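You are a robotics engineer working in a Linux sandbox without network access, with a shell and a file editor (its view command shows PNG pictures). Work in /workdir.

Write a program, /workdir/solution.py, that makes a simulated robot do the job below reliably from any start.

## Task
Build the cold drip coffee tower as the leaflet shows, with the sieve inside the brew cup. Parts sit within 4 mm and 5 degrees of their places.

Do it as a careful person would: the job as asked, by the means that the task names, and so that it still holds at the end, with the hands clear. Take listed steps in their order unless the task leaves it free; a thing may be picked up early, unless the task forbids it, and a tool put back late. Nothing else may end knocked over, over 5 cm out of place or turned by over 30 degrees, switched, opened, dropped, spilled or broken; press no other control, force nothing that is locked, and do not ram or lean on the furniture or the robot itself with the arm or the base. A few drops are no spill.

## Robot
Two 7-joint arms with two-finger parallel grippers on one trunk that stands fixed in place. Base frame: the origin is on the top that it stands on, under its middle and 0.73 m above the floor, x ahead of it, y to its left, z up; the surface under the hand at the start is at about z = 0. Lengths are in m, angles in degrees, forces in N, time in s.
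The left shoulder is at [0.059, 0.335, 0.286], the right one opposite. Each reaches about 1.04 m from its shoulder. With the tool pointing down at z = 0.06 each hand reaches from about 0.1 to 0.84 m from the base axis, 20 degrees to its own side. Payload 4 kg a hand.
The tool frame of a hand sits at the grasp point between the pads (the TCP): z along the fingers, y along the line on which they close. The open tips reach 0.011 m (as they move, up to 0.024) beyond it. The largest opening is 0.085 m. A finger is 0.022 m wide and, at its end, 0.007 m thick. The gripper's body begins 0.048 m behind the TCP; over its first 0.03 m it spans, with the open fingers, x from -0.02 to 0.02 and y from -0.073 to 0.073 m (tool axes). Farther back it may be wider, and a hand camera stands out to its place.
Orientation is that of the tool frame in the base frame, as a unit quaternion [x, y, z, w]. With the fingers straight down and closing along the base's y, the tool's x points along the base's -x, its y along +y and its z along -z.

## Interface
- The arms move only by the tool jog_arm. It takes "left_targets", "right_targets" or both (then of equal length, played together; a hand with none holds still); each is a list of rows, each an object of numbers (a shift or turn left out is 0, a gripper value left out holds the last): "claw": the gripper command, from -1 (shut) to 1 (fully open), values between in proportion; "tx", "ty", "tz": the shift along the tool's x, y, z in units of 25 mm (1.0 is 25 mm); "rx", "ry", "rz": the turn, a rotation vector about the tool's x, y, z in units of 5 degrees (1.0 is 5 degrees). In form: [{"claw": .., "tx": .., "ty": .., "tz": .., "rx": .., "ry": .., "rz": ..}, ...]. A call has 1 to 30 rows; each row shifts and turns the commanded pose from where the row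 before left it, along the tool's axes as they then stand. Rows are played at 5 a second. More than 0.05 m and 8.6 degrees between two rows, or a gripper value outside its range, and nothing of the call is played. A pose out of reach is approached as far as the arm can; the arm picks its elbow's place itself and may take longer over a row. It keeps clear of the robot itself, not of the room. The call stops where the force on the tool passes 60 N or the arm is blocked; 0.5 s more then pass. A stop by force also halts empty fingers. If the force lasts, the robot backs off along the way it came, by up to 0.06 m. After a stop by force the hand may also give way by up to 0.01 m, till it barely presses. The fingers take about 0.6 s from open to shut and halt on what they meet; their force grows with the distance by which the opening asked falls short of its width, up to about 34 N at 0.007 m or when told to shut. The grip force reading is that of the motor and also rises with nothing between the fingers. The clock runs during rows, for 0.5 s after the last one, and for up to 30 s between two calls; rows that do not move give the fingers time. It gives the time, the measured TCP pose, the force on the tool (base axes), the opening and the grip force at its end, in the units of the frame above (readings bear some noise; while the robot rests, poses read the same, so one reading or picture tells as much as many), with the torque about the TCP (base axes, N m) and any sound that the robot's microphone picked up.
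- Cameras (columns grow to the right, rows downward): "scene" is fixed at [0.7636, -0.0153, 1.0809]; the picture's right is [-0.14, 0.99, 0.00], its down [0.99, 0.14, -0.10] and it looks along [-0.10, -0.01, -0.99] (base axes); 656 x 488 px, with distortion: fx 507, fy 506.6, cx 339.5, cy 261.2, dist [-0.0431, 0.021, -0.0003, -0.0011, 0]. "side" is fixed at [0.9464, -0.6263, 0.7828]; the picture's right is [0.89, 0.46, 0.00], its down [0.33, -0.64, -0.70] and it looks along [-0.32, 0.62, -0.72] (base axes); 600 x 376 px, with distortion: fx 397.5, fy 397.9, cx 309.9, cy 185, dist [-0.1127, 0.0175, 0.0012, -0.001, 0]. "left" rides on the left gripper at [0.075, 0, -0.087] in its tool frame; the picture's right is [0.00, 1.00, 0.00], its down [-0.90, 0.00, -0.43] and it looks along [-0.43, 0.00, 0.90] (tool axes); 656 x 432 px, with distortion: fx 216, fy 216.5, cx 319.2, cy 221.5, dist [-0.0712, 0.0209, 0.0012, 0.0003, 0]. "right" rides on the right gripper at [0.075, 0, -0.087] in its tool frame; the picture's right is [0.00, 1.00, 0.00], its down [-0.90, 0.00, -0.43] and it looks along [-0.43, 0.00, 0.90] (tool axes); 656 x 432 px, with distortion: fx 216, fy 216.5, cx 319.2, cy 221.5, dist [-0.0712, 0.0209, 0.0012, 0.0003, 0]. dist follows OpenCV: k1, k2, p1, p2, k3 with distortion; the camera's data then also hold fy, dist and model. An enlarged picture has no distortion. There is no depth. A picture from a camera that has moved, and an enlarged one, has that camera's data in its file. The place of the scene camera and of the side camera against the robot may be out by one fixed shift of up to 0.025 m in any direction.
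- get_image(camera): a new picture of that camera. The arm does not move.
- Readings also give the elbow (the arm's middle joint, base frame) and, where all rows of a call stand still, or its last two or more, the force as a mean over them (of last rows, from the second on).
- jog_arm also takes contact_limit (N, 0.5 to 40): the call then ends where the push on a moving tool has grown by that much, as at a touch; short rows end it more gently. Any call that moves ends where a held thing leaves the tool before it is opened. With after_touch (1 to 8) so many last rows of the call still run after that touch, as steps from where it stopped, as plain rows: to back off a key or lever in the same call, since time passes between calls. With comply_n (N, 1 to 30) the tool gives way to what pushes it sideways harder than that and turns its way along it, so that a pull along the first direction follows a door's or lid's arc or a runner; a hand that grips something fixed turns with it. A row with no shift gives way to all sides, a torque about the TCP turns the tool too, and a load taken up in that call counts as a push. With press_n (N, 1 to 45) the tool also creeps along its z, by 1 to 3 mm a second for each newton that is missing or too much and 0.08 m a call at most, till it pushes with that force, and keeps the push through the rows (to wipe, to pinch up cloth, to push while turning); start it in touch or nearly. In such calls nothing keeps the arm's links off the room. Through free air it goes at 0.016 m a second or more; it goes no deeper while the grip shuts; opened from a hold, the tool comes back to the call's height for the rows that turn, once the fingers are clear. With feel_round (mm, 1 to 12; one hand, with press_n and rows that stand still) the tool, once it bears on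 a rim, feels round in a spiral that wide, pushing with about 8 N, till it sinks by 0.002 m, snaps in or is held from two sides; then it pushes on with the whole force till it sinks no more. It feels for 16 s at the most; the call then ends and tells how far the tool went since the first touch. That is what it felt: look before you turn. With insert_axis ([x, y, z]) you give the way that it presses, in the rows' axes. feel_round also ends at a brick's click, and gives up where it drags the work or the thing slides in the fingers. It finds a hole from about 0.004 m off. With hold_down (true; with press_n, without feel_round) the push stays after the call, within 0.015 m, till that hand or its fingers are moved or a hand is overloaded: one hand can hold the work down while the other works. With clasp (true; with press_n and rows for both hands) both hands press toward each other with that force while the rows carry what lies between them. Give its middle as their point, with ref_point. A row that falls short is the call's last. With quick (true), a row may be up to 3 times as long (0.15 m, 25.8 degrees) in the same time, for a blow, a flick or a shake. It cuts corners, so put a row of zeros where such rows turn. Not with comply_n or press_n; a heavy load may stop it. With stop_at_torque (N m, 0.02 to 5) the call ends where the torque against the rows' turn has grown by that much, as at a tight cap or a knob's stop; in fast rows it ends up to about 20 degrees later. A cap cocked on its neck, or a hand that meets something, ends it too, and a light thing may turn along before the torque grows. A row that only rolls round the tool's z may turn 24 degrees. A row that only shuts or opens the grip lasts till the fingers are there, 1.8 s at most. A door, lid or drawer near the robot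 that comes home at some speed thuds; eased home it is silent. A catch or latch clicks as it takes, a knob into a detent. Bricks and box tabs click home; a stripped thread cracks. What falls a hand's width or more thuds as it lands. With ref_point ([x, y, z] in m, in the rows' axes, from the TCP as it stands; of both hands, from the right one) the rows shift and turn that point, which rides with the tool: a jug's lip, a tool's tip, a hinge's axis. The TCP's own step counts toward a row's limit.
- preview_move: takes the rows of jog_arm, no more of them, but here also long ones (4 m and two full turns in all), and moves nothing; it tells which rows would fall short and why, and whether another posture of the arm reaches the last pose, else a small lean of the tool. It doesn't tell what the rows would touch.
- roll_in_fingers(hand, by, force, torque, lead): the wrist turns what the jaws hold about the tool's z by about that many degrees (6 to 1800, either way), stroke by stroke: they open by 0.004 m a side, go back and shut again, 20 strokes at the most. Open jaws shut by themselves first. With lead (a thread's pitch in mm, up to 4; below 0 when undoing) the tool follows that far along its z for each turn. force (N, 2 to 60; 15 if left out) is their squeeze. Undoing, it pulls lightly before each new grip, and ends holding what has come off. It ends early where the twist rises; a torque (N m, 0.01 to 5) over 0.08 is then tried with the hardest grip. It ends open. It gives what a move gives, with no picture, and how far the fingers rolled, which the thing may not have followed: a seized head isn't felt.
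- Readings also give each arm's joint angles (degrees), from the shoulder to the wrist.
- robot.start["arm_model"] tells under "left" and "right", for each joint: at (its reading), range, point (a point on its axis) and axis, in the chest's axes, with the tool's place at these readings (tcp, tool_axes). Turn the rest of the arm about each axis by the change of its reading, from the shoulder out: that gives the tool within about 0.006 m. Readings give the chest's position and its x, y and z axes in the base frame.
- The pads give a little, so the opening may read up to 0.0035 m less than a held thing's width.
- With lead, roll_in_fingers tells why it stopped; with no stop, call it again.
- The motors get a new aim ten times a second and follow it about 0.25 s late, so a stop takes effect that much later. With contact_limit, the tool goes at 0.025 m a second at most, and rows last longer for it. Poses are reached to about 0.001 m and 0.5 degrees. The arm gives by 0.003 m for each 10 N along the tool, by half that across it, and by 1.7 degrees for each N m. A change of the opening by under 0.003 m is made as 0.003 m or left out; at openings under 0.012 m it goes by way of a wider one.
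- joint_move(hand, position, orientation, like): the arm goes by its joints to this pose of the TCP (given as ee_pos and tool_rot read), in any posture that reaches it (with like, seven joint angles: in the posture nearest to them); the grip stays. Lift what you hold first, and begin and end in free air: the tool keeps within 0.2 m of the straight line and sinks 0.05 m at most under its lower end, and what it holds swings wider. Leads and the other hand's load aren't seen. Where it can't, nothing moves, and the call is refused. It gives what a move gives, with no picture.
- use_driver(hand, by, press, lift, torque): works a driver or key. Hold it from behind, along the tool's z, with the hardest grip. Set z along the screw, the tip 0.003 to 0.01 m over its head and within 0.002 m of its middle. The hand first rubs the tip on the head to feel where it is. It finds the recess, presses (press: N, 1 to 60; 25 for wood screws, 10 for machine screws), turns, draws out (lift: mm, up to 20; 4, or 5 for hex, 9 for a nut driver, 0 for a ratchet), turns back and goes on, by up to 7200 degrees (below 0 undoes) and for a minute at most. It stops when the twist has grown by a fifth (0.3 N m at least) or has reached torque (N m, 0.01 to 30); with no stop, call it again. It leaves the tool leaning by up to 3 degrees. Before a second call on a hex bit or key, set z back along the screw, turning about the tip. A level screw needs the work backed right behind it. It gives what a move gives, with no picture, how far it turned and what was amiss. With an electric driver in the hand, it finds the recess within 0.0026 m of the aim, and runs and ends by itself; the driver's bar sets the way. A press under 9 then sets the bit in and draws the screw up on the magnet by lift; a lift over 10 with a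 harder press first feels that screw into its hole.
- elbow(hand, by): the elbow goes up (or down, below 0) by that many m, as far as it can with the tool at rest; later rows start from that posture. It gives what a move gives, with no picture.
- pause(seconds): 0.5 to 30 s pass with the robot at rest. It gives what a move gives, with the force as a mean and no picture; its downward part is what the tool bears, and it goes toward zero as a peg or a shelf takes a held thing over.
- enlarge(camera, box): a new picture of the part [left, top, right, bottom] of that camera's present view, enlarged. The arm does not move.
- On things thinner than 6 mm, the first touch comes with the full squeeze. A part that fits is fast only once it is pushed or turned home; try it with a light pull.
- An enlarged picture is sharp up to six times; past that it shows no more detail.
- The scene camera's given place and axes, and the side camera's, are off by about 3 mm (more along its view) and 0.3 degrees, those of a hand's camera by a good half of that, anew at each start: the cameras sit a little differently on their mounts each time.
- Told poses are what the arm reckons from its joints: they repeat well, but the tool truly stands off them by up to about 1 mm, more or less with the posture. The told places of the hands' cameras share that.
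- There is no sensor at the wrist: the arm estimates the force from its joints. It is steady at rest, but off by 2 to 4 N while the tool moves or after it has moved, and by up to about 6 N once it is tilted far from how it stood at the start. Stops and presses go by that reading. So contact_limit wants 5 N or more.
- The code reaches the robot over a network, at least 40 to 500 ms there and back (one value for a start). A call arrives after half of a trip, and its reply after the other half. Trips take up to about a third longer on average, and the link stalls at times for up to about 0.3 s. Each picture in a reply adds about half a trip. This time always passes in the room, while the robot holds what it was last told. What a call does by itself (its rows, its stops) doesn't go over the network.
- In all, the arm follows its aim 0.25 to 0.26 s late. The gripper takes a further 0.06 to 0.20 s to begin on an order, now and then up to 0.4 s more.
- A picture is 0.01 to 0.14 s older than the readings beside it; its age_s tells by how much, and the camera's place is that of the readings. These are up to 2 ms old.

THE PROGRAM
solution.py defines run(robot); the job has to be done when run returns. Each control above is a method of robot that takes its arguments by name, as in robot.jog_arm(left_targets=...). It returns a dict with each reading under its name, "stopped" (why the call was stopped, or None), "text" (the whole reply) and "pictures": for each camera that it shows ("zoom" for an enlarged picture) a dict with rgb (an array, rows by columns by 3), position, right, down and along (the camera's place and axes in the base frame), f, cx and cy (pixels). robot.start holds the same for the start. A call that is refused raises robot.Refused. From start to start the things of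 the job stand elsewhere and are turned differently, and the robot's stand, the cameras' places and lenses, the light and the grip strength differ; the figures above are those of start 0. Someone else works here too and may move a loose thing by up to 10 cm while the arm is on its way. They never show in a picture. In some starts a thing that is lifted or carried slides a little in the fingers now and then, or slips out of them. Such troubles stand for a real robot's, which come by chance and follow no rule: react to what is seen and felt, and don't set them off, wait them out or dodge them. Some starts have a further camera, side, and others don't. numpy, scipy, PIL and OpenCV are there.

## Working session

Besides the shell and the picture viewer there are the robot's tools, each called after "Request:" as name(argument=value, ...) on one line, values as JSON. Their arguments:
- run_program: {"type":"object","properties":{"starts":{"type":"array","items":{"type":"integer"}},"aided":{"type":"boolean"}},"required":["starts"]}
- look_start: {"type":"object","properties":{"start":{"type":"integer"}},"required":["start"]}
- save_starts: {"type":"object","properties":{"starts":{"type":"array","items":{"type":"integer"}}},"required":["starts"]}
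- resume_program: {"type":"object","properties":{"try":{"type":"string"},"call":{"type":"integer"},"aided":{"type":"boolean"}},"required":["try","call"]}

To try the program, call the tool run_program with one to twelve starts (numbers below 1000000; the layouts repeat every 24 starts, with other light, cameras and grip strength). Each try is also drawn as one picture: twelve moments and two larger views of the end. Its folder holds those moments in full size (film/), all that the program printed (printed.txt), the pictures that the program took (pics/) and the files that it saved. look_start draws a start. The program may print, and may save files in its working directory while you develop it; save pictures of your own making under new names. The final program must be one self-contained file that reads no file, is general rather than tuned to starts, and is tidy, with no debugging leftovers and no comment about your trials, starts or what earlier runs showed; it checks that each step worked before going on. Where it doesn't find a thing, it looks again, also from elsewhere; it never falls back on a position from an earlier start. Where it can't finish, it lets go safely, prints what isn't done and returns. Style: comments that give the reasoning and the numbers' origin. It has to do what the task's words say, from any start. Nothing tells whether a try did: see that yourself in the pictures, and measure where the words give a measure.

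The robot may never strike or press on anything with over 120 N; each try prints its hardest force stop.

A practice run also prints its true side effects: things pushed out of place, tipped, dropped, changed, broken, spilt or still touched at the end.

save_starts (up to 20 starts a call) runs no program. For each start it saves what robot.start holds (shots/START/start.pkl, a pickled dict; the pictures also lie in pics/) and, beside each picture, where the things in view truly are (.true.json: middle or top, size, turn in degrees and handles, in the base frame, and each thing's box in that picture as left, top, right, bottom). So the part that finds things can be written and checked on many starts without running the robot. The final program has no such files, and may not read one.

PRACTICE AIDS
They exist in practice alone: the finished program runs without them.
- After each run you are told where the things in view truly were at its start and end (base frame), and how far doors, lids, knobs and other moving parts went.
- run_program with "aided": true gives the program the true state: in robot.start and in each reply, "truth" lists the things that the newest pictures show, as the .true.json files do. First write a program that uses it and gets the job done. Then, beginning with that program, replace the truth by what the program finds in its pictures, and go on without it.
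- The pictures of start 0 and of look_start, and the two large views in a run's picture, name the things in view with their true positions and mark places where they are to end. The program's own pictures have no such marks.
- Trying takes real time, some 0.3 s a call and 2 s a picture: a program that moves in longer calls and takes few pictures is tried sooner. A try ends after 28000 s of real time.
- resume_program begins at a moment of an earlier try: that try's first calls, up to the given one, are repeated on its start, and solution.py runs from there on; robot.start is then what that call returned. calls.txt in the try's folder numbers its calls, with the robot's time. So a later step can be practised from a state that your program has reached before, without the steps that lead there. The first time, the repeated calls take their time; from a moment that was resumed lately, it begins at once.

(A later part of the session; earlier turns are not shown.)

```bash
cd /workdir; ls runs/048_start281/pics | awk '{print}' | sed -n '1,5p'; ls runs/048_start281/pics | wc -l; ls runs/048_start281/pics | grep -E "^(54[3-9]|55[01])"; ls runs/048_start281/film; cat runs/048_start281/printed.txt | head -30; ls runs/048_start281 | grep -v "^d[0-9]" | head -60
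```

```text
000_left.json
000_left.png
000_right.json
000_right.png
000_scene.json
924
543_zoom.json
543_zoom.png
544_zoom.json
544_zoom.png
545_zoom.json
545_zoom.png
548_zoom.json
548_zoom.png
551_zoom.json
551_zoom.png
00_0s.png
01_55s.png
02_143s.png
03_223s.png
04_349s.png
05_685s.png
06_850s.png
07_1209s.png
08_1500s.png
09_1859s.png
10_2574s.png
11_2776s.png
Trouble: the cup slipped out of the fingers.
Trouble: the sieve slipped out of the fingers.
Trouble: something was heard to fall.
Trouble: something was heard to fall.
Trouble: parts have come off the tower.
Trouble: the right arm has no clear way to [ 0.42 -0.52  0.34].
Trouble: no short post is found.
Trouble: no short post is found.
Trouble: no short post is found.
Trouble: no short post is found.
Trouble: no short post is found.
Trouble: no short post is found.
Trouble: no short post is found.
Trouble: no short post is found.
Trouble: no short post is found.
Trouble: no short post is found.
Trouble: no short post is found.
Trouble: no short post is found.
Trouble: no short post is found.
Trouble: no short post is found.
Not in place: short post, ring, reservoir, lid, rod.
calls.txt
film
film.png
log.txt
pics
printed.txt
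s0033_ready.pkl
s0076_step1.pkl
s0121_step2.pkl
s0168_step3.pkl
s0212_step4.pkl
s0258_step5.pkl
s0284_survey.pkl
s0334_step6.pkl
s0357_survey.pkl
s0403_step7.pkl
s0446_step8.pkl
s0488_step9.pkl
s0529_step10.pkl
s0550_survey.pkl
s0551_survey.pkl
s0558_survey.pkl
s0600_survey.pkl
s0692_step10.pkl
s0731_survey.pkl
s0765_survey.pkl
s0800_survey.pkl
s0820_survey.pkl
s0858_survey.pkl
s0884_survey.pkl
s0903_survey.pkl
s0930_survey.pkl
s0966_survey.pkl
s0990_survey.pkl
s1009_survey.pkl
s1033_survey.pkl
s1056_survey.pkl
solution.py
```

View /workdir/runs/048_start281/film/06_850s.png

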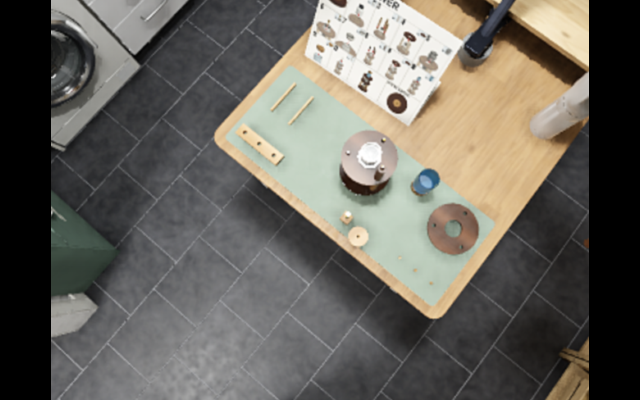

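```bash
cd /workdir; sed -n 525,552p runs/048_start281/calls.txt | cut -c1-300; cat res.py; cat mk.sh; cat src/d_arm.py
```

```text
525 812.0 s jog_arm
526 814.4 s jog_arm
527 816.6 s jog_arm
528 816.7 s enlarge
529 816.8 s enlarge
530 822.3 s jog_arm
531 825.5 s jog_arm
532 825.6 s enlarge
533 825.7 s enlarge
534 825.8 s enlarge
535 826.0 s enlarge
536 826.1 s enlarge
537 827.8 s jog_arm
538 831.1 s jog_arm
539 831.2 s enlarge
540 833.0 s jog_arm
541 833.1 s enlarge
542 833.6 s enlarge
543 835.7 s jog_arm
544 836.7 s jog_arm
545 837.7 s jog_arm
546 837.8 s enlarge
547 840.7 s jog_arm
548 841.6 s jog_arm
549 842.8 s jog_arm
550 845.2 s jog_arm
551 850.1 s jog_arm
552 850.3 s enlarge
# res.py RUN call : builds a dev solution.py that resumes from that snapshot
import sys,glob,base64,zlib,os
f=glob.glob(f'/workdir/runs/{sys.argv[1]}/s{int(sys.argv[2]):04d}_*.pkl')[0]
open('/workdir/dev/resume.py','w').write('_RESUME = (%d, %r, %r)\n'%(int(sys.argv[2]),base64.b64encode(zlib.compress(open(f,'rb').read())),os.path.basename(f)))
os.system('/workdir/mk.sh dev/hook.py dev/resume.py '+' '.join(sys.argv[3:])); print(f)
#!/bin/bash
# mk.sh [extra files]: builds solution.py; with no argument the clean program
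cd /workdir; cat src/*.py "$@" > solution.py; python -m py_compile solution.py
# ---------------------------------------------------------------- the arms

DOWN = np.diag([-1.0, 1.0, -1.0])  # the tool pointing straight down
WIDEST = 85 * MM
ELBOW_UP = [-27, 13, 0, 85, 0, 82, 58]  # either arm's joint angles when it is parked with the elbow straight up


def fingertip(opening):
    """How far the fingertips stand beyond the TCP: 11 mm when open, 24 mm when shut, on links 57.5 mm long."""
    return 11 * MM + np.sqrt((57.5 * MM) ** 2 - (opening / 2 - 5.5 * MM) ** 2) - 44 * MM


@functools.cache
def hand_boxes(opening):
    """Low and high corners (tool frame) of boxes round the hand. The fingers' are tight, the others have 3 mm to spare."""
    half, end = opening / 2 / MM, fingertip(opening) / MM
    finger = [((-11, half, end - 37.5), (11, half + 7.5, end)),
              ((-7, half + 7.5, end - 37.5), (7, half + 13.5, end - 6)),
              ((-20, half, -48), (20, half + 33, end - 37.5)),
              ((-20, half, -48), (20, half / 2 + 52, end - 55))]
    other = [((x0, -y1, z0), (x1, -y0, z1)) for (x0, y0, z0), (x1, y1, z1) in finger]
    knuckles = 67 + half * 9 / 42.5  # they draw in as the fingers shut
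    palm, wrist = ((-23, -knuckles, -95), (23, knuckles, -47)), ((-58, -50, -360), (50, 50, -88))
    camera = ((30, -30, -115), (97, 30, -76))
    return np.array(finger + other + [palm, wrist, camera]) * MM


@functools.cache
def hand_skin(opening):
    """Points on the faces of those boxes, closest together on the smallest."""
    points = []
    for low, high in hand_boxes(opening):
        spacing = np.clip(np.prod(high - low) ** (1 / 3) / 4, 5 * MM, 18 * MM)
        lines = [np.linspace(a, b, 2 + int((b - a) / spacing)) for a, b in zip(low, high)]
        block = np.stack(np.meshgrid(*lines), -1).reshape(-1, 3)
        points.append(block[np.any(np.isclose(block, low) | np.isclose(block, high), 1)])
    return np.concatenate(points)


class Hand:
    """A hand at one moment, as something that hides things and is to be kept off."""

    def __init__(self, pose, opening):
        self.pose = pose
        boxes = hand_boxes(round(float(np.clip(opening, 0, WIDEST)), 3))
        self.low, self.high = boxes[:, 0] - 2 * MM, boxes[:, 1] + 2 * MM

    def blocks(self, points, eye):
        p, way = self.pose.local(points)[:, None], ((eye - points) @ self.pose.R)[:, None] + 1e-12
        crossings = np.sort([(self.low - p) / way, (self.high - p) / way], 0)
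        enter, leave = crossings[0].max(-1), crossings[1].min(-1)
        # A box that the ray leaves only beyond the eye is the camera's own housing.
        return np.any((enter < leave) & (leave > 0) & (leave < 1), 1)

    def gap(self, points):
        """The distance from a sausage that holds the whole hand and wrist."""
        q = self.pose.local(points)
        return norm(q - UP * np.clip(q[..., 2:], -0.3, -0.06)) - 0.11


class Arm:
    """One arm with its hand and camera. Its poses are the told ones plus the offset that the camera has shown."""

    def __init__(self, robot, name, readings):
        self.robot, self.name, self.readings = robot, name, readings
        self.side = 1 if name == "left" else -1
        self.camera = Camera(robot, name)
        self.mount = self.pose.inverse() * camera_pose(self.camera.lens)
        model = robot.start["arm_model"][name]
        chest = Pose(readings["chest position"], np.transpose(readings["chest axes"]))
        first, second, _, elbow, _, wrist, _, tcp = chest.at([*model["point"], model["tcp"]])
        self.shoulder = np.r_[first[:2], second[2]]
        self.upper, self.fore, self.beyond = norm(elbow - second), norm(wrist - elbow), norm(tcp - wrist)
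        self.load = None  # the thing held,
        self.in_hand = None  # its pose in the tool frame,
        self.held_width = None  # and the opening read on it

    @property
    def pose(self):
        return Pose(self.readings[self.name + "_ee_pos"] + self.camera.offset,
                    Rotation.from_quat(self.readings[self.name + "_tool_rot"]).as_matrix())

    @property
    def opening(self):
        return self.readings[self.name + "_gripper_width"]

    @property
    def hand(self):
        return Hand(self.pose, self.opening)

    @property
    def skin(self):
        """Points on the hand and its load, in the tool frame."""
        skin = hand_skin(round(float(np.clip(self.opening, 0, WIDEST)), 3))
        return np.r_[skin, self.in_hand.at(self.load.shape.skin)] if self.load else skin

    def look(self, points, hands=()):
        return self.camera.look((self.pose * self.mount).shifted(-self.camera.offset), points, [self.hand, *hands])

    def pinched(self, thing):
        """The thing as flat pads hold a round part: its axis midway between them and square to their closing line."""
        if thing.shape.holes:
            return thing
        held = self.pose.inverse() * thing.pose
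        pinch = held.p + held.axis * dot(UP * 12 * MM - held.p, held.axis)
        twist = np.r_[0, -pinch[1], 0, swing(held.axis, held.axis * (1, 0, 1))]
        return Thing(thing.shape, self.pose * held.twisted(twist, pinch))

    def wrist_line(self, tool):
        """The distance and way from the shoulder to the wrist, and the ways up and to the left across that line."""
        line = tool.p - tool.axis * self.beyond - self.shoulder
        way = unit(line)
        high = unit(UP - way * way[..., 2:])
        return norm(line), way, high, np.cross(high, way)

    @property
    def swivel(self):
        """How far the elbow is turned from its top about that line."""
        _, _, high, left = self.wrist_line(self.pose)
        elbow = self.readings[self.name + "_elbow"] - self.shoulder
        return np.arctan2(elbow @ left, elbow @ high)

    def forearm(self, tool):
        """The wrist's distance, the forearm's way and the elbow's hinge at these tool poses, with the present swivel."""
        reach, way, high, left = self.wrist_line(tool)
        bulge = np.cos(self.swivel) * high + np.sin(self.swivel) * left
        cosine = np.clip((self.fore ** 2 - self.upper ** 2 + reach ** 2) / (2 * reach * self.fore), -1, 1)[..., None]
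        return reach, cosine * way - np.sqrt(1 - cosine ** 2) * bulge, np.cross(bulge, way)

    def cloud(self, tool, skin):
        """For each tool pose, the points of skin, followed by points round the forearm, which is about 90 mm thick."""
        _, way, hinge = self.forearm(tool)
        forearm = Pose(tool.p - tool.axis * self.beyond, np.stack([hinge, np.cross(way, hinge), way], -1))
        sleeve = np.concatenate([45 * MM * around(12) - UP * back for back in np.linspace(0, self.fore, 12)])
        return np.concatenate([tool.at(skin), forearm.at(sleeve)], -2)

    def posture(self, tool):
        """The wrist's distance and its three angles at these tool poses."""
        reach, way, hinge = self.forearm(tool)
        sweep = np.arctan2(dot(tool.axis, hinge), dot(tool.axis, np.cross(hinge, way)))
        roll = np.arctan2(-dot(way, tool.R[..., 1]), dot(way, tool.R[..., 0]))
        return reach, sweep, angle(way, tool.axis), roll

    def strain(self, tool):
        """0 where the arm is at ease and 1 where plans end; the joints' limits and the straight wrist lie at 1.5 or more."""
        reach, sweep, bend, roll = self.posture(tool)
        longest = self.upper + self.fore
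        return np.max([0 * reach, (reach - longest + 0.075) / 0.05, (0.36 - reach) / 0.06, (np.abs(sweep) / DEG - 90) / 40,
                       (bend / DEG - 96) / 14, (35 - bend / DEG) / 15, (np.abs(roll) / DEG - 105) / 45], 0)

    def line(self, a, b, stride, ease=False):
        """Poses from a straight to b, rolling the way round on which the last joint does not pass its stop."""
        lean = swing(a.axis, b.axis)
        roll = turn_between(turn(lean) @ a.R, b.R)[2]
        roll += 2 * np.pi * np.round((self.posture(b)[3] - self.posture(a)[3] - roll) / (2 * np.pi))
        steps = [1.0] * int(np.ceil(max(norm(b.p - a.p) / stride, np.hypot(norm(lean), roll) / (8 * DEG), 0.5)))
        if ease and len(steps) > 1:
            steps = [0.25, 0.6, *steps[1:], 0.6, 0.25]
        shares = (np.cumsum([0, *steps]) / sum(steps))[:, None]
        return Pose(a.p + shares * (b.p - a.p), turn(shares * lean) @ a.R @ turn(shares * roll * UP))

    def check_load(self):
        """The fingers close in when the load is gone, but also when it has slid to where it is thinner."""
        self.load.pose = self.pose * self.in_hand
        if self.opening < max(self.held_width - 6 * MM, self.held_width / 2):
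            self.readings.update(self.robot.pause(seconds=1))
            if self.opening < 2 * MM:
                lost, self.load = self.load, None
                raise Lost(lost, "slipped out of the fingers")
            # It has sunk by a pad's length or so, and must not be taken to hang higher than it does.
            self.load.pose = self.load.pose.shifted(-UP * 25 * MM)
            self.in_hand, self.held_width = self.pose.inverse() * self.load.pose, self.opening
            raise Trouble(f"the {self.load.shape.name} has slid far in the fingers")

    def jog(self, rows, **options):
        """Plays the rows. Tells why they were stopped, if they were."""
        for first in range(0, len(rows), 30):
            self.readings.update(self.robot.jog_arm(**{self.name + "_targets": rows[first:first + 30]}, **options))
            if self.load:
                self.check_load()
            if "thud" in self.readings["text"]:
                raise Upset("something was heard to fall")
            if self.readings["stopped"]:
                return self.readings["stopped"]
        return None

    def rows(self, goal, stride, ease):
        poses = self.line(self.pose, goal, stride, ease)
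        shifts = np.einsum("ni,nij->nj", np.diff(poses.p, axis=0), poses.R[:-1]) / (25 * MM)
        turns = turn_between(poses.R[:-1], poses.R[1:]) / (5 * DEG)
        return [dict(zip(("tx", "ty", "tz", "rx", "ry", "rz"), map(float, row))) for row in np.c_[shifts, turns]]

    def move(self, goal, stride=40 * MM, within=6 * MM):
        """Goes straight through free air, and makes up what is left while that is more than within."""
        for _ in range(3):
            stopped = self.jog(self.rows(goal, stride, True) + [{}])
            if stopped:
                raise Upset(f"the {self.name} arm was stopped: {stopped}")
            left = norm(self.pose.p - goal.p) + 0.08 * norm(turn_between(self.pose.R, goal.R))
            if left < within:
                return
        if left > within + 3 * MM:
            raise Trouble(f"the {self.name} arm does not reach {np.round(goal.p, 3)}")

    def raise_elbow(self):
        """The elbow drifts out as the hand is turned, till the wrist meets a stop or the forearm lies low over the mat."""
        if abs(self.swivel) > 12 * DEG:
            with contextlib.suppress(self.robot.Refused):  # plans then go by the elbow as it is
                self.readings.update(self.robot.elbow(hand=self.name, by=0.3))

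    def unwind(self, goal):
        """If the shoulder or the wrist stands the other way round, where it soon meets a stop, goes there by the joints."""
        angles = self.readings[self.name + "_joint angles"]
        if abs(angles[0]) > 90 or min(angles[1], angles[5]) < 0:
            with contextlib.suppress(self.robot.Refused):  # it is tried again whenever the arm is parked
                self.readings.update(self.robot.joint_move(
                    hand=self.name, position=(goal.p - self.camera.offset).tolist(),
                    orientation=Rotation.from_matrix(goal.R).as_quat().tolist(), like=ELBOW_UP))

    def feel(self, goal, stride):
        """Goes slowly and stops at a touch; 7 N is just over what the force reading may err by. Tells the way left."""
        self.jog(self.rows(goal, stride, False), contact_limit=7)
        return norm(self.pose.p - goal.p)

    def grip(self, opening):
        self.jog([{"claw": float(np.clip(2 * opening / WIDEST - 1, -1, 1))}])
```

```bash
cd /workdir; cp -r src old/src_048; cat > solution.py <<'EOF'
import numpy as np
def show(tag, r):
    tr = r.get('truth') or []
    tr = tr['things'] if isinstance(tr, dict) else tr
    print(tag, r['time_s'], 'L', np.round(r['left_ee_pos'], 3), 'R', np.round(r['right_ee_pos'], 3), 'elbows', r['left_elbow'], r['right_elbow'])
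    for t in tr:
        if 'post' in t['name'] or 'ring' in t['name']:
            c = np.array(t.get('centre', (0, 0, 0)))
            if c[2] > 0.12 or c[2] < 0 or 'short' in t['name']: print('    ', t['name'], np.round(c * 1000, 1), t.get('tilt'))
def run(robot):
    show('start', robot.start)
    for i in range(4):
        show('still', robot.jog_arm(left_targets=[{}] * 3))
    show('grip', robot.jog_arm(left_targets=[{'claw': -1}]))
    for i in range(3):
        show('still', robot.jog_arm(left_targets=[{}]))
EOF
```

```text
(no output)
```

Request:
resume_program(try="048_start281", call=548, aided=true)

```text
start 281: the program ran to its end; ended at 850 s after 8 calls; force stops 0; side effects: short post is still touched; picture: runs/049_start281/film.png
truly, at the start (base frame, m): long post middle [0.695, -0.275, 0.085], turned 90.0 degrees; short post middle [0.695, 0.225, 0.058], turned 90.0 degrees; long post middle [0.695, -0.335, 0.085], turned 90.0 degrees; short post middle [0.695, 0.285, 0.058], turned 90.0 degrees; long post middle [0.695, -0.395, 0.085], turned 90.0 degrees; short post middle [0.695, 0.345, 0.058], turned 90.0 degrees; wooden ring middle [0.525, -0.345, 0.023], turned 90.0 degrees; wooden ring middle [0.525, 0.295, 0.023], turned 90.0 degrees; small carafe middle [0.466, -0.169, 0.049], turned -135.0 degrees; steel brew cup middle [0.581, -0.162, 0.038], turned 140.0 degrees; coffee sieve middle [0.69, -0.216, 0.03], turned 107.0 degrees; white drip dish middle [0.633, 0.116, 0.019], turned -24.0 degrees; blue water reservoir middle [0.48, 0.14, 0.061], turned 90.0 degrees; reservoir lid middle [0.726, 0.087, 0.018], turned 162.0 degrees; brass valve rod middle [0.704, 0.026, 0.057], turned 90.0 degrees; coffee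 tower leaflet middle [0.258, -0.224, 0.133], turned 93.0 degrees
truly, at the end (base frame, m): long post middle [0.49, -0.025, 0.09], turned 120.0 degrees; short post middle [0.695, 0.225, 0.058], turned 90.0 degrees; long post middle [0.58, -0.077, 0.09], turned 83.0 degrees; short post middle [0.579, -0.076, 0.202], turned 105.0 degrees; long post middle [0.58, 0.027, 0.09], turned 127.0 degrees; short post middle [0.579, 0.027, 0.202], turned 52.0 degrees; wooden ring middle [0.55, -0.025, 0.148], turned 90.0 degrees; wooden ring middle [0.525, 0.295, 0.023], turned 90.0 degrees; small carafe middle [0.551, -0.024, 0.069], turned -120.0 degrees; steel brew cup middle [0.549, -0.025, 0.15], turned -130.0 degrees; coffee sieve middle [0.549, -0.024, 0.146], turned 130.0 degrees; white drip dish middle [0.549, -0.024, 0.184], turned -31.0 degrees; blue water reservoir middle [0.48, 0.14, 0.061], turned 90.0 degrees; reservoir lid middle [0.726, 0.087, 0.018], turned 162.0 degrees; brass valve rod middle [0.704, 0.026, 0.057], turned 90.0 degrees; green counter mat middle [0.585, -0.025, 0.019], turned 90.0 degrees
start 841.6 L [0.696 0.225 0.089] R [ 0.42  -0.52   0.341] elbows [0.406, 0.2591, 0.5141] [0.1561, -0.3599, 0.694]
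     short post [695. 225.  58.] 0
     short post [579. -76. 202.] 0
     short post [579.  27. 202.] 0
     wooden ring [550. -25. 148.] 0
still 842.8 L [0.696 0.225 0.09 ] R [ 0.42  -0.52   0.341] elbows [0.406, 0.2591, 0.5141] [0.1561, -0.3599, 0.694]
     short post [695. 225.  58.] 0
     short post [579. -76. 202.] 0
     short post [579.  27. 202.] 0
     wooden ring [550. -25. 148.] 0
still 844.0 L [0.696 0.225 0.09 ] R [ 0.42  -0.52   0.341] elbows [0.406, 0.2591, 0.5141] [0.1561, -0.3599, 0.694]
     short post [695. 225.  58.] 0
     short post [579. -76. 202.] 0
     short post [579.  27. 202.] 0
     wooden ring [550. -25. 148.] 0
still 845.2 L [0.696 0.225 0.09 ] R [ 0.42  -0.52   0.341] elbows [0.406, 0.2591, 0.5141] [0.156, -0.36, 0.6949]
     short post [695. 225.  58.] 0
     short post [579. -76. 202.] 0
     short post [579.  27. 202.] 0
     wooden ring [550. -25. 148.] 0
still 846.4 L [0.696 0.225 0.09 ] R [ 0.42  -0.52   0.341] elbows [0.406, 0.2591, 0.5141] [0.156, -0.36, 0.6941]
     short post [695. 225.  58.] 0
     short post [579. -76. 202.] 0
     short post [579.  27. 202.] 0
     wooden ring [550. -25. 148.] 0
grip 847.6 L [0.696 0.225 0.09 ] R [ 0.42  -0.52   0.341] elbows [0.406, 0.2591, 0.5141] [0.156, -0.3602, 0.695]
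     short post [695. 225.  58.] 0
     short post [579. -76. 202.] 0
     short post [579.  27. 202.] 0
     wooden ring [550. -25. 148.] 0
still 848.4 L [0.696 0.225 0.09 ] R [ 0.42  -0.52   0.341] elbows [0.406, 0.2591, 0.5141] [0.1558, -0.36, 0.6941]
     short post [695. 225.  58.] 0
     short post [579. -76. 202.] 0
     short post [579.  27. 202.] 0
     wooden ring [550. -25. 148.] 0
still 849.1 L [0.696 0.225 0.09 ] R [ 0.42  -0.52   0.341] elbows [0.406, 0.2591, 0.5141] [0.1558, -0.36, 0.6941]
     short post [695. 225.  58.] 0
     short post [579. -76. 202.] 0
     short post [579.  27. 202.] 0
     wooden ring [550. -25. 148.] 0
still 849.9 L [0.696 0.225 0.09 ] R [ 0.42  -0.52   0.341] elbows [0.406, 0.2591, 0.5141] [0.1561, -0.3602, 0.6948]
     short post [695. 225.  58.] 0
     short post [579. -76. 202.] 0
     short post [579.  27. 202.] 0
     wooden ring [550. -25. 148.] 0
```

```bash
cd /workdir; cp old/final_b.py solution.py; ls -t runs | head -3
```

```text
049_start281
048_start264
048_start281
```

```bash
cd /workdir; cat src/a_head.py src/b_shapes.py
```

```text
"""Builds the cold drip coffee tower, in the order of the leaflet's steps.

Every part is a turned shape of known size, so it is found and measured by laying its edges on those in the pictures.
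The scene camera finds the parts and keeps track of them. The hands' cameras, calibrated on the tower's base, measure a
part before it is gripped, and again against the tower while one hand holds it and the other watches from the side.
The joints leave under 1 mm of play, so each part is lined up by sight and lowered slowly, with a stop at a touch.

Stock is taken anew before each step. A part that has been moved, has slipped or has toppled is sought and taken again.
Lengths are in m and angles in radians, except where a docstring or a factor MM or DEG says otherwise.
"""
import contextlib
import functools
import itertools

import cv2
import numpy as np
from scipy.spatial.transform import Rotation

MM = 0.001
DEG = np.pi / 180
UP = np.array([0.0, 0.0, 1.0])
HANDS = ("left", "right")


class Trouble(Exception):
    """A step did not work."""


class Upset(Trouble):
    """Something has happened that may have harmed the tower."""


class Wrecked(Trouble):
    """The tower has come apart, and more handling would only knock down what is left."""


class Lost(Trouble):
    """A thing is no longer where it was thought to be."""

    def __init__(self, thing, why):
        super().__init__(f"the {thing.shape.name} {why}")
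        self.thing = thing


# ---------------------------------------------------------------- geometry

def norm(v):
    return np.linalg.norm(v, axis=-1)


def dot(a, b):
    return np.sum(a * b, -1)


def unit(v):
    v = np.asarray(v, float)
    return v / np.maximum(norm(v), 1e-12)[..., None]


def turn(vector):
    """The matrix of a rotation vector (radians)."""
    return Rotation.from_rotvec(vector).as_matrix()


def turn_between(a, b):
    """The rotation vector, in the axes of a, that takes orientation a to b."""
    return Rotation.from_matrix(np.swapaxes(a, -1, -2) @ b).as_rotvec()


def angle(a, b):
    return np.arccos(np.clip(dot(unit(a), unit(b)), -1, 1))


def swing(a, b):
    """The shortest rotation vector that takes direction a to b."""
    return unit(np.cross(a, b)) * angle(a, b)


def frame_on(axis, hint=(0.01, 0.0, 1.0)):
    """A frame with its z along axis and its x as near to hint as it can be: upward, or else ahead."""
    z = unit(axis)
    x = np.asarray(hint, float) - z * (z @ hint)
    x = unit(x if norm(x) > 1e-3 else np.cross(z, (0.3, 0.9, 0.1)))
    return np.stack([x, np.cross(z, x), z], 1)


def around(count, start=0.0):
    """So many unit vectors evenly round the z axis."""
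    t = start + np.arange(count) * 2 * np.pi / count
    return np.stack([np.cos(t), np.sin(t), 0 * t], 1)


class Pose:
    """A place p and an orientation R, or a whole stack of them; a * b is b as seen from a's parent."""

    def __init__(self, p, R=np.eye(3)):
        p, R = np.array(p, float), np.array(R, float)
        stack = np.broadcast_shapes(p.shape[:-1], R.shape[:-2])
        self.p, self.R = np.broadcast_to(p, stack + (3,)), np.broadcast_to(R, stack + (3, 3))

    def __mul__(self, other):
        return Pose(self.p + np.einsum("...ij,...j->...i", self.R, other.p), self.R @ other.R)

    def __getitem__(self, index):
        return Pose(self.p[index], self.R[index])

    @property
    def axis(self):
        return self.R[..., 2]

    def inverse(self):
        return Pose(-self.R.T @ self.p, self.R.T)

    def at(self, local):
        return np.asarray(local) @ np.swapaxes(self.R, -1, -2) + (self.p if self.p.ndim == 1 else self.p[:, None])

    def local(self, points):
        return (np.asarray(points) - self.p) @ self.R

    def shifted(self, by):
        return Pose(self.p + by, self.R)

    def raised_to(self, z):
        return self.shifted(UP * (z - self.p[2]))

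    def twisted(self, twist, about):
        """Turned about that point by the rotation vector twist[3:], then shifted by twist[:3]."""
        R = turn(twist[3:])
        return Pose(about + R @ (self.p - about) + twist[:3], R @ self.R)


def spins(count):
    """So many turns evenly round the z axis."""
    return Pose(np.zeros(3), turn(np.outer(np.arange(count) * 2 * np.pi / count, UP)))


# ---------------------------------------------------------------- the parts

class Shape:
    """A turned part. All figures are given in mm, with z = 0 at the part's lower end.

    outline: its (r, z) section, counter-clockwise.
    paint:   (colour, r, z) of spots that tell it from other round things.
    grips:   (width, z0, z1) of the stretches that the pads may hold.
    faint:   corners of the outline that show no edge to be trusted.
    opaque:  the sections that block the view, where part of it is glass.
    holes:   radius of the three post holes on the pitch circle.
    tip:     (r, z) of the brass that only one end of a long part has.
    lies:    the tilt of its axis in degrees when it lies on its side, which follows from the outline.
    """
    CELL, BORDER = 0.5 * MM, 50 * MM

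    def __init__(self, name, outline, paint=(), grips=(), faint=(), opaque=None, holes=None, tip=None, lies=90):
        self.name, self.lies = name, lies
        self.outline = np.array(outline, float) * MM
        self.paint = [(colour, r * MM, z * MM) for colour, r, z in paint]
        self.grips = np.array(grips, float).reshape(-1, 3) * MM
        self.corners = [corner for corner, raw in zip(self.outline, outline) if raw[0] > 0 and raw not in faint]
        self.holes = holes and holes * MM
        self.tip = tip and (tip[0] * MM, tip[1] * MM)
        self.turns = 3 if holes else 48  # how many ways round its axis it may be taken or set
        self.radius, self.height = self.outline.max(0)
        self.bound = np.hypot(self.radius, self.height / 2)
        self.stands = max(r for r, z in self.outline if z == 0) > 0.08 * self.height  # safely, on the bare mat
        self.sides = list(zip(self.outline, np.roll(self.outline, -1, 0)))
        self.walls = MM * np.array([(a, b) for section in opaque or [outline]
                                    for a, b in zip(section, section[1:] + section[:1]) if a[0] or b[0]], float)
        section = np.zeros((int((self.height + 2 * self.BORDER) / self.CELL),
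                            int((self.radius + self.BORDER) / self.CELL)), np.uint8)
        cv2.fillPoly(section, [np.round((self.outline + (0, self.BORDER)) / self.CELL).astype(np.int32)], 1)
        self.gaps = self.CELL * (cv2.distanceTransform(1 - section, cv2.DIST_L2, 5)
                                 - cv2.distanceTransform(section, cv2.DIST_L2, 5))
        self.skin = np.concatenate([r * around(max(6, int(2 * np.pi * r / (8 * MM)))) + UP * z for a, b in self.sides
                                    for r, z in np.linspace(a, b, 1 + int(norm(b - a) / (8 * MM)), endpoint=False)])

    def gap(self, points):
        """The distance of points (part frame) from the part: below 0 inside, and not told beyond BORDER."""
        rows = np.clip((points[..., 2] + self.BORDER) / self.CELL + 0.5, 0, self.gaps.shape[0] - 1)
        columns = np.minimum(np.hypot(points[..., 0], points[..., 1]) / self.CELL + 0.5, self.gaps.shape[1] - 1)
        return self.gaps[rows.astype(int), columns.astype(int)]

    def blocks(self, points, eye):
        """Which points (part frame) the part hides from the eye."""
        hidden = np.zeros(len(points), bool)
        way = unit(eye - points)
        near = norm(np.cross(UP * self.height / 2 - points, way)) < self.bound
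        p, d = points[near].T[..., None], way[near].T[..., None]
        # Each wall lies on the cone dz * r = level + dr * z, which a ray meets at the roots of a quadratic.
        (r0, z0), (dr, dz) = self.walls[:, 0].T, (self.walls[:, 1] - self.walls[:, 0]).T
        level = dz * r0 + dr * (p[2] - z0)
        a = dz ** 2 * (d[0] ** 2 + d[1] ** 2) - (dr * d[2]) ** 2 + 1e-30
        b = dz ** 2 * (p[0] * d[0] + p[1] * d[1]) - dr * d[2] * level
        c = dz ** 2 * (p[0] ** 2 + p[1] ** 2) - level ** 2
        for sign in (-1, 1):
            t = (sign * np.sqrt(np.maximum(b * b - a * c, 0)) - b) / a
            q = p + t * d
            r, z = np.hypot(q[0], q[1]) - r0, q[2] - z0
            along, across = (r * dr + z * dz) / (dr ** 2 + dz ** 2), (r * dz - z * dr) / np.hypot(dr, dz)
            hidden[near] |= ((t > 0.3 * MM) & (along > 0) & (along < 1) & (np.abs(across) < 0.005 * MM)).any(1)
        return hidden

    def edges(self, eye, spacing):
        """Points and tangents (part frame) along the creases and side outlines, as they lie for that eye."""
        points, tangents = [], []
        circles = [(r, UP * z) for r, z in self.corners]
        if self.holes:
            faces = [z for r, z in self.outline if r == self.radius]
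            face = max(faces) if eye[2] > 0 else min(faces)
            circles += [(self.holes, PITCH * way + UP * face) for way in around(3)]
        for r, centre in circles:
            ways = around(int(np.clip(2 * np.pi * r / spacing, 8, 100)))
            points.append(centre + r * ways)
            tangents.append(np.cross(UP, ways))
        distance, bearing = np.hypot(eye[0], eye[1]), np.arctan2(eye[1], eye[0])
        for (r0, z0), (r1, z1) in self.sides:
            if z1 - z0 < 2 * MM:
                continue
            # The outline lies where the wall's normal is square to the line of sight.
            cosine = (r0 + (r1 - r0) / (z1 - z0) * (eye[2] - z0)) / max(distance, 1e-6)
            if abs(cosine) >= 1:
                continue
            for side in (-1, 1):
                way = around(1, bearing + side * np.arccos(cosine))[0]
                a, b = r0 * way + UP * z0, r1 * way + UP * z1
                count = int(np.clip(norm(np.cross(b - a, unit(eye - a))) / spacing, 1, 40))
                points.append(a + (b - a) * ((np.arange(count) + 0.5) / count)[:, None])
                tangents.append(np.tile(unit(b - a), (count, 1)))
        return np.concatenate(points), np.concatenate(tangents)

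    def lying(self, way):
        """Its axis when it lies on its side with its top that way."""
        return unit(way * (1, 1, 0)) * np.sin(self.lies * DEG) + UP * np.cos(self.lies * DEG)

    def resting(self, middle, axis, level):
        """The pose with the middle over that point and the lowest corner on that level."""
        pose = Pose(np.asarray(middle) - unit(axis) * self.height / 2, frame_on(axis))
        lowest = np.min(self.outline[:, 1] * pose.axis[2] - self.outline[:, 0] * np.hypot(*pose.axis[:2]))
        return pose.shifted(UP * (level - lowest - pose.p[2]))


# The sizes were measured on enlarged pictures of the parts.
PITCH = 60 * MM  # radius of the circle on which the three posts stand
BASE = Shape("base", [(0, 0), (80, 0), (80, 20), (37.2, 20), (37.2, 25), (34.4, 25), (31.4, 22), (31.4, 20), (0, 20)],
             [("dark", 50, 20), ("dark", 72, 20), ("dark", 15, 20)], faint=[(80, 0), (31.4, 22)], holes=6.4)
CARAFE = Shape("carafe", [(0, 0), (27.5, 0), (30, 3), (30, 50.5), (23, 66.5), (23, 82), (19, 82), (19, 66.5), (0, 66.5)],
               [("black", 21, 82)], [(46, 66.5, 82), (60, 3, 50.5)], faint=[(27.5, 0), (30, 3)],
               opaque=[[(19, 66.5), (23, 66.5), (23, 82), (19, 82)]])
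LONG_POST = Shape("long post", [(0, 0), (4, 0), (6, 3), (6, 14), (11, 14), (11, 130), (4.9, 130), (4.9, 146),
                                (2.7, 152), (0, 152)],
                  [("light", 11, 40), ("light", 11, 75), ("light", 11, 110), ("light", 9, 130)], [(22, 14, 130)],
                  faint=[(6, 3), (4.9, 146)], tip=(4.9, 148))
# The flat pad in a ring's hole bears on its two edges, which makes the rim 2.3 mm wider to hold.
RING = Shape("ring", [(26.8, 0), (78, 0), (78, 9), (26.8, 9)], [("dark", 36, 9), ("dark", 72, 9)], [(53.5, 0, 9)],
             holes=5.6)
CUP = Shape("cup", [(0, 0), (24.3, 0), (26, 2), (26, 32), (32, 32), (32, 36), (26, 36), (26, 60), (24, 60), (23, 59),
                    (23, 4.5), (0, 4.5)],
            [("grey", 29, 36), ("grey", 25, 60), ("grey", 12, 4.5)], [(52, 36, 60)], faint=[(24.3, 0), (23, 59)], lies=79)
SIEVE = Shape("sieve", [(0, 0), (21.3, 0), (22, 0.8), (22, 3.6), (20, 4), (3, 4), (3, 31.5), (7, 31.5), (7, 42), (6, 44),
                        (0, 44)],
              [("grey", 19, 4), ("grey", 12, 4), ("brass", 3, 44)], [(14, 31.5, 43)], faint=[(21.3, 0), (7, 42)],
              tip=(7, 39), lies=111)
DISH = Shape("dish", [(0, 0), (22.5, 0), (22.5, 7), (27, 7), (27, 22), (25, 22), (23, 20), (23, 11.6), (0, 11.6)],
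             [("grey", 26, 22), ("grey", 4, 11.6), ("grey", 21, 11.6)], [(54, 7, 22)], faint=[(22.5, 0), (23, 20)])
SHORT_POST = Shape("short post", [(0, 15), (5.2, 15), (5.2, 2), (6.7, 0), (11, 0), (11, 85), (4.5, 85), (4.5, 94),
                                  (2.5, 99), (0, 99)],
                   [("dark", 11, 20), ("dark", 11, 45), ("dark", 11, 70), ("dark", 9, 85)], [(22, 0, 85)],
                   faint=[(5.2, 15), (5.2, 2), (4.5, 94)], tip=(4.5, 92))
SPOUT = [(0, 0), (3, 0), (5, 5), (5, 15.4), (22, 15.4), (26, 19.5), (26, 29), (30, 29), (30, 33)]
RESERVOIR = Shape("reservoir", SPOUT + [(30, 104), (27, 104), (27, 33), (0, 33)],
                  [("blue", 26, 40), ("blue", 26, 70), ("blue", 26, 100), ("blue", 14, 33)], [(60, 33, 104)],
                  faint=[(5, 5), (26, 19.5), (27, 33)], opaque=[SPOUT + [(0, 33)]], tip=(5, 8))
LID = Shape("lid", [(3.5, 0), (24.7, 0), (26.5, 2.5), (26.5, 7), (30, 7), (30, 19), (5.6, 19), (3.5, 16.5)],
            [("light", 11, 19), ("light", 24, 19), ("light", 11, 0), ("light", 21, 0)], [(60, 7, 19)], faint=[(26.5, 2.5)])
ROD = Shape("rod", [(0, 0), (1, 0), (3, 6), (3, 81), (7.8, 81), (7.8, 96), (6.8, 97), (0, 97)],
            [("brass", 4, 97), ("light", 7.8, 89)], [(16, 81, 97), (6, 6, 81)], faint=[(1, 0), (3, 6)],
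            tip=(7.8, 90), lies=86.3)
STAND = Shape("stand", [(17, 0), (30, 0), (30, 17), (17, 17)], [("light", 24, 17)])
# What the parts are laid out on counts only as something to keep off, so these sizes are rounded up.
RACK = Shape("rack", [(0, 0), (32, 0), (32, 14.5), (0, 14.5)])
PEG = Shape("peg", [(0, 0), (6, 0), (6, 14), (0, 14)])
BLOCK = Shape("block", [(0, 0), (22, 0), (22, 30), (0, 30)])
BARS = Shape("bars", [(31, 0), (73, 0), (73, 9), (31, 9)])


class Thing:
    """A shape at a pose."""

    def __init__(self, shape, pose):
        self.shape, self.pose = shape, pose

    @property
    def middle(self):
        return self.pose.at(UP * self.shape.height / 2)

    @property
    def skin(self):
        return self.pose.at(self.shape.skin)

    @property
    def silhouette(self):
        """Points 3 mm apart along its edges, as they lie for an eye high over it."""
        return self.pose.at(self.shape.edges(self.pose.local(self.middle + UP), 3 * MM)[0])

    def box(self, margin):
        """The low and high corners of a box round the thing."""
        axis = self.pose.axis
        half = np.abs(axis) * self.shape.height / 2 + np.sqrt(np.maximum(1 - axis ** 2, 0)) * self.shape.radius + margin
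        return self.middle - half, self.middle + half

    def surroundings(self, margin):
        """The thing's outside, pushed out by the margin."""
        skin = self.skin
        return skin + margin * unit(skin - self.middle)

    @property
    def upright(self):
        return angle(self.pose.axis, UP) < 8 * DEG

    def matches(self, other):
        """Whether the other is the same shape at much the same pose."""
        return (other.shape is self.shape and norm(self.middle - other.middle) < 12 * MM
                and angle(self.pose.axis, other.pose.axis) < 25 * DEG)

    def gap(self, points):
        return self.shape.gap(self.pose.local(points))

    def blocks(self, points, eye):
        return self.shape.blocks(self.pose.local(points), self.pose.local(eye))

    def twisted(self, twist, about):
        return Thing(self.shape, self.pose.twisted(twist, about))

    def reversed(self):
        """The thing end for end, with its longest wall where it is now."""
        a, b = max(self.shape.sides, key=lambda side: side[1][1] - side[0][1])
        return self.twisted(np.r_[0, 0, 0, self.pose.R[:, 0] * np.pi], self.pose.at(UP * (a[1] + b[1]) / 2))
```

```bash
cd /workdir; cat src/e_table.py
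```

```text
# ---------------------------------------------------------------- what is where

KIT = [RING] * 2 + [RESERVOIR, CARAFE, CUP, DISH, LID, SIEVE] + [LONG_POST] * 3 + [SHORT_POST] * 3 + [ROD]
TILE = 120 * MM  # a part looks much the same anywhere within a square this wide
STRAY = 0.1  # how far beyond the mat a missing part is sought
SURE, LIKELY = 0.45, 0.3  # likeness at which a part counts as found anywhere, and where it is expected
SEATED = 0.35  # and in the tower, where a part scores 0.43 or more, and its empty place up to 0.26


def likeness(views, thing, others):
    colours = [Template(view, [thing], others, MM, True).shares(np.zeros((1, 6)))[1][0] for view in views]
    return agreement(views, [thing], others) * np.mean(colours)


def best_view(views, point):
    return min(views, key=lambda view: np.max(np.abs(view.project(point) / view.size - 0.5)))


class Table:
    """The tower as far as it is built, the loose parts, and what they are laid out on."""

    def __init__(self):
        self.seated = {}  # for each step that is done, its part; 0 is the base
        self.loose, self.fixtures = [], []
        self.mirages = []  # finds that a closer look has not borne out
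        self.lost = {}  # for a shape, where a part of it was last seen
        self.last_view, self.last_parts = None, []  # the scene when all parts were last accounted for
        self.changes = None  # which of its pixels may now show a lost part
        self.stand = None
        self.mat = None  # low and high corner
        self.level = MAT
        self.back = 0.0  # the x behind which the leaflet may stand
        self.foot = None  # the middle of the base itself, which the play of the upper storeys does not move

    @property
    def tower(self):
        return [self.seated[step] for step in sorted(self.seated)]

    def begin(self, base):
        self.seated, self.foot = {0: base}, base.middle
        # The leaflet's board stands behind the mat, 0.13 m or more from the base's middle.
        self.back, self.level = base.pose.p[0] - 0.13, base.pose.p[2]

    def things(self, *without):
        return [thing for thing in self.tower + self.loose + self.fixtures if thing not in without]

    def missing(self):
        shapes = list(KIT)
        for thing in self.tower[1:] + self.loose:
            shapes.remove(thing.shape)
        return shapes

    def lose(self, thing):
        self.seated = {step: part for step, part in self.seated.items() if part is not thing}
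        self.loose = [part for part in self.loose if part is not thing]
        self.lost[thing.shape] = thing.middle

    def places(self, margin):
        """The middles of the tiles that cover the mat and a margin round it."""
        low, high = self.mat
        counts = np.ceil(((high - low)[:2] + 2 * margin) / TILE).astype(int)
        lines = [(a + b) / 2 + TILE * (np.arange(count) - (count - 1) / 2) for a, b, count in zip(low, high, counts)]
        return [np.array([x, y, low[2]]) for x in lines[0] for y in lines[1]]

    def remember(self, view):
        self.last_view, self.last_parts = view, [Thing(part.shape, part.pose) for part in self.loose]

    def changes_in(self, view):
        """A lost part can only be where the scene looks different than it last did, or where it was itself."""
        if self.last_view is None:
            return None
        # In the blurred root of the brightness the grain stays under 0.02, and the glass of the carafe makes 0.04.
        exposure = np.median(self.last_view.tone / view.tone, (0, 1))
        difference = np.abs(cv2.GaussianBlur(view.tone * exposure - self.last_view.tone, (0, 0), 0.8)).max(2)
        changes = (difference > 0.03).astype(np.uint8)
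        for part in self.last_parts:
            if part.shape in self.missing() and not any(map(part.matches, self.tower + self.loose)):
                cv2.fillConvexPoly(changes, cv2.convexHull(view.project(part.skin).astype(np.int32)), 1)
        return changes

    def credit(self, thing, shifts=np.zeros((1, 3))):
        """How far a find at each of the shifts is to be believed, from 0 to 1: wood's edges look much like parts."""
        # A part is moved by 0.1 m at most, and one that falls seldom rolls much farther.
        away = norm((thing.middle + shifts - self.lost.get(thing.shape, thing.middle + shifts))[:, :2])
        credit = np.interp(away, (0.15, 0.3), (1, 0.7))
        if self.changes is not None:
            skin = thing.skin
            pixels = self.last_view.project(shifts[:, None] + skin[::len(skin) // 24]).round().astype(int)
            column, row = np.moveaxis(np.clip(pixels, 0, self.last_view.size - 1), -1, 0)
            credit *= np.interp(self.changes[row, column].mean(1), (0.2, 0.7), (0.3, 1))
        return credit

    def move_tower(self, found, slid):
        """Takes over the poses found for the tower's parts. Unless it has slid, they only tell how its top stands."""
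        for thing, there in zip(self.tower, found):
            thing.pose = there.pose
        if slid:
            self.foot = self.tower[0].middle

    def off_leaflet(self, points):
        """The distance from the leaflet's board, which leans back and is 0.27 m high."""
        return np.maximum((points[..., 0] - self.back + 0.5 * points[..., 2]) * 0.9, points[..., 2] - 0.28)

    def clearance(self, clouds, without=(), hand=None):
        """The least distance of each cloud of points from the things, the leaflet and another hand."""
        points = clouds.reshape(-1, 3)
        gaps = np.minimum(self.off_leaflet(points), Shape.BORDER)
        if hand:
            gaps = np.minimum(gaps, hand.gap(points))
        low, high = points.min(0), points.max(0)
        for thing in self.things(*without):
            first, last = thing.box(Shape.BORDER)
            if np.all(first < high) and np.all(last > low):
                near = np.flatnonzero((points[:, 2] < last[2]) & (points[:, 1] > first[1]) & (points[:, 1] < last[1]))
                gaps[near] = np.minimum(gaps[near], thing.gap(points[near]))
        return gaps.reshape(clouds.shape[:-1]).min(-1)

    def awkwardness(self, points):
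        """How far the points lie from where the hand has room: off the tower and the leaflet, within reach, on the mat."""
        cramped = np.maximum(0.2 - norm((points - self.foot)[..., :2]), 0)
        astray = norm((points - np.clip(points, *self.mat))[..., :2])
        return 2 * cramped + np.maximum(np.abs(points[..., 0] - self.foot[0]) - 0.07, 0) + 10 * astray

    def has_room(self, thing, *without):
        """Whether the thing can be there, given what is known; a fit may be some millimetres out."""
        skin = thing.skin
        # A part may stand in a fixture, and the leaflet is full of pictures of the parts.
        others = [other for other in self.things(*without) if thing.shape is STAND or other not in self.fixtures]
        return self.off_leaflet(thing.middle) > 0 and all(
            np.mean(other.gap(skin) < 1 * MM) < 0.15 and other.gap(thing.middle) > -3 * MM
            and norm(other.middle - thing.middle) > 15 * MM for other in others)

    def confirm(self, views, things):
        """Follows the things where they have shifted a little. Returns those that should be in sight and are not."""
        absent = []
        for thing in things:
            view, others = best_view(views, thing.middle), self.things(thing)
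            if view.shows(thing.skin, others).mean() < 0.4 or view.frames(thing.skin).mean() < 0.9:
                continue
            found, _ = locate([view], thing, others, spans((7, 7, 0)), spans((2, 2, 1), (1, 1, 0)), True, 1)
            if likeness([view], found, others) < LIKELY:
                absent.append(thing)
            elif thing.upright:
                thing.pose = thing.pose.shifted((found.middle - thing.middle) * (1, 1, 0))
        return absent

    def guesses(self, shape, views, places, tilt):
        """The best rough matches of the shape, tilted so far in any direction, in the tiles round the places."""
        blur = 3 * MM if tilt else 2.5 * MM
        shifts = lattice(spans((TILE / 2 / MM, TILE / 2 / MM, 0)), blur, 0)
        sway = np.sin(tilt) * max(shape.height / 2, shape.radius)
        axes = around(1 + int(sway * np.pi / blur / 1.4)) * np.sin(tilt) + UP * np.cos(tilt)
        found = []
        for place in places:
            view = best_view(views, place)
            spots = place + shifts[:, :3] + UP * shape.radius
            colours = view.layers(2.0)[[DIRECTIONS + COLOURS.index(colour) for colour, _, _ in shape.paint]].max(0)
            pixels = np.clip((view.project(spots) / 2).astype(int) + 1, 0, np.array(colours.shape[::-1]) - 1)
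            if tilt and np.sum(in_sight(spots[colours[pixels[:, 1], pixels[:, 0]] > 0.5], view.pose.p, self.things())) < 5:
                continue
            for axis in axes:
                thing = Thing(shape, shape.resting(place, axis, self.level))
                credit = self.credit(thing, shifts[:, :3])
                near, credit = shifts[credit > LIKELY], credit[credit > LIKELY]
                if len(near) == 0:
                    continue
                scores = Template(view, [thing], (), blur, True).scores(near) * credit
                for _ in range(3):
                    best = np.argmax(scores)
                    found.append((scores[best], Thing(shape, thing.pose.shifted(near[best, :3])), view))
                    scores[norm(near - near[best]) < 20 * MM] = 0
        return sorted(found, key=lambda guess: -guess[0])

    def fit(self, view, thing, tilt):
        """Fits a rough match closely. One picture hardly tells height or tilt, so what lies flat is kept on the mat."""
        others, shape = self.tower + self.loose, thing.shape
        if tilt == shape.lies:
            coarse, fine = spans((4, 4, 0), (0, 0, 12)), spans((2, 2, 0), (0, 0, 4))
        elif tilt % 180:
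            coarse, fine = leeway(thing, (4, 4, 0), 12), leeway(thing, (2, 2, 10), 4, 1)
        else:
            coarse, fine = spans((4, 4, 0)), leeway(thing, (2, 2, 10 if shape.holes else 2), 0, 1)
        thing, _ = locate([view], thing, others, coarse, fine, True, 1)
        if tilt % 180 and (turned := right_way_round([view], thing, others)) is not thing:
            thing, _ = locate([view], turned, others, coarse, fine, True, 1)
        if shape.holes:
            thing, = spun([view], [thing], others)
            thing = thing.twisted(refine([view], [thing], others, fine), thing.middle)
        sunk = max(shape.resting(thing.middle, thing.pose.axis, self.level).p[2] - thing.pose.p[2], 0)
        sight = view.pose.p - thing.middle
        return Thing(shape, thing.pose.shifted(sight * sunk / sight[2]))

    def find(self, shape, views, places, fallen=False):
        """The matches of the shape that are not parts known already, each with its likeness, the best first."""
        tilts = {0: 1.0}  # and how far each is believed; the steep ones are for a part that leans on something
        if fallen:
            tilts.update({25: 0.8} if shape.holes else {**dict.fromkeys((25, 54, 78, 102, 180), 0.8), shape.lies: 1.0})
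        found = []
        for tilt, belief in tilts.items():
            tried = []
            for _, thing, view in self.guesses(shape, views, places, tilt * DEG):
                if any(map(thing.matches, tried)) or not self.has_room(thing):
                    continue
                tried.append(thing)
                thing = self.fit(view, thing, tilt)
                value = likeness([view], thing, self.tower + self.loose) * self.credit(thing)[0] * belief
                if self.has_room(thing):
                    found.append((thing, value * 0.7 ** sum(map(thing.matches, self.mirages))))
                if len(tried) == 6:
                    break
        return sorted(found, key=lambda match: -match[1])

    def find_standing(self, shape, views, least=SURE):
        """The best match of the shape upright on the mat, if it is good enough."""
        return next((thing for thing, value in self.find(shape, views, self.places(0)) if value > least), None)

    def gather(self, views):
        """Finds the parts as they are laid out. What each stands in or on stays there when the part is taken."""
        def under(shapes):
            return [Thing(shapes[thing.shape], Pose(thing.pose.p).raised_to(self.level))
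                    for thing in self.loose if thing.shape in shapes and thing.upright]

        for shape in self.missing():
            self.loose += filter(None, [self.find_standing(shape, views)])
        self.fixtures = under({LONG_POST: RACK, SHORT_POST: PEG, ROD: BLOCK, RING: BARS})
        # The stand shows only where the reservoir is off it.
        self.stand = self.find_standing(STAND, views)
        self.fixtures += [self.stand] if self.stand else under({RESERVOIR: STAND})
```

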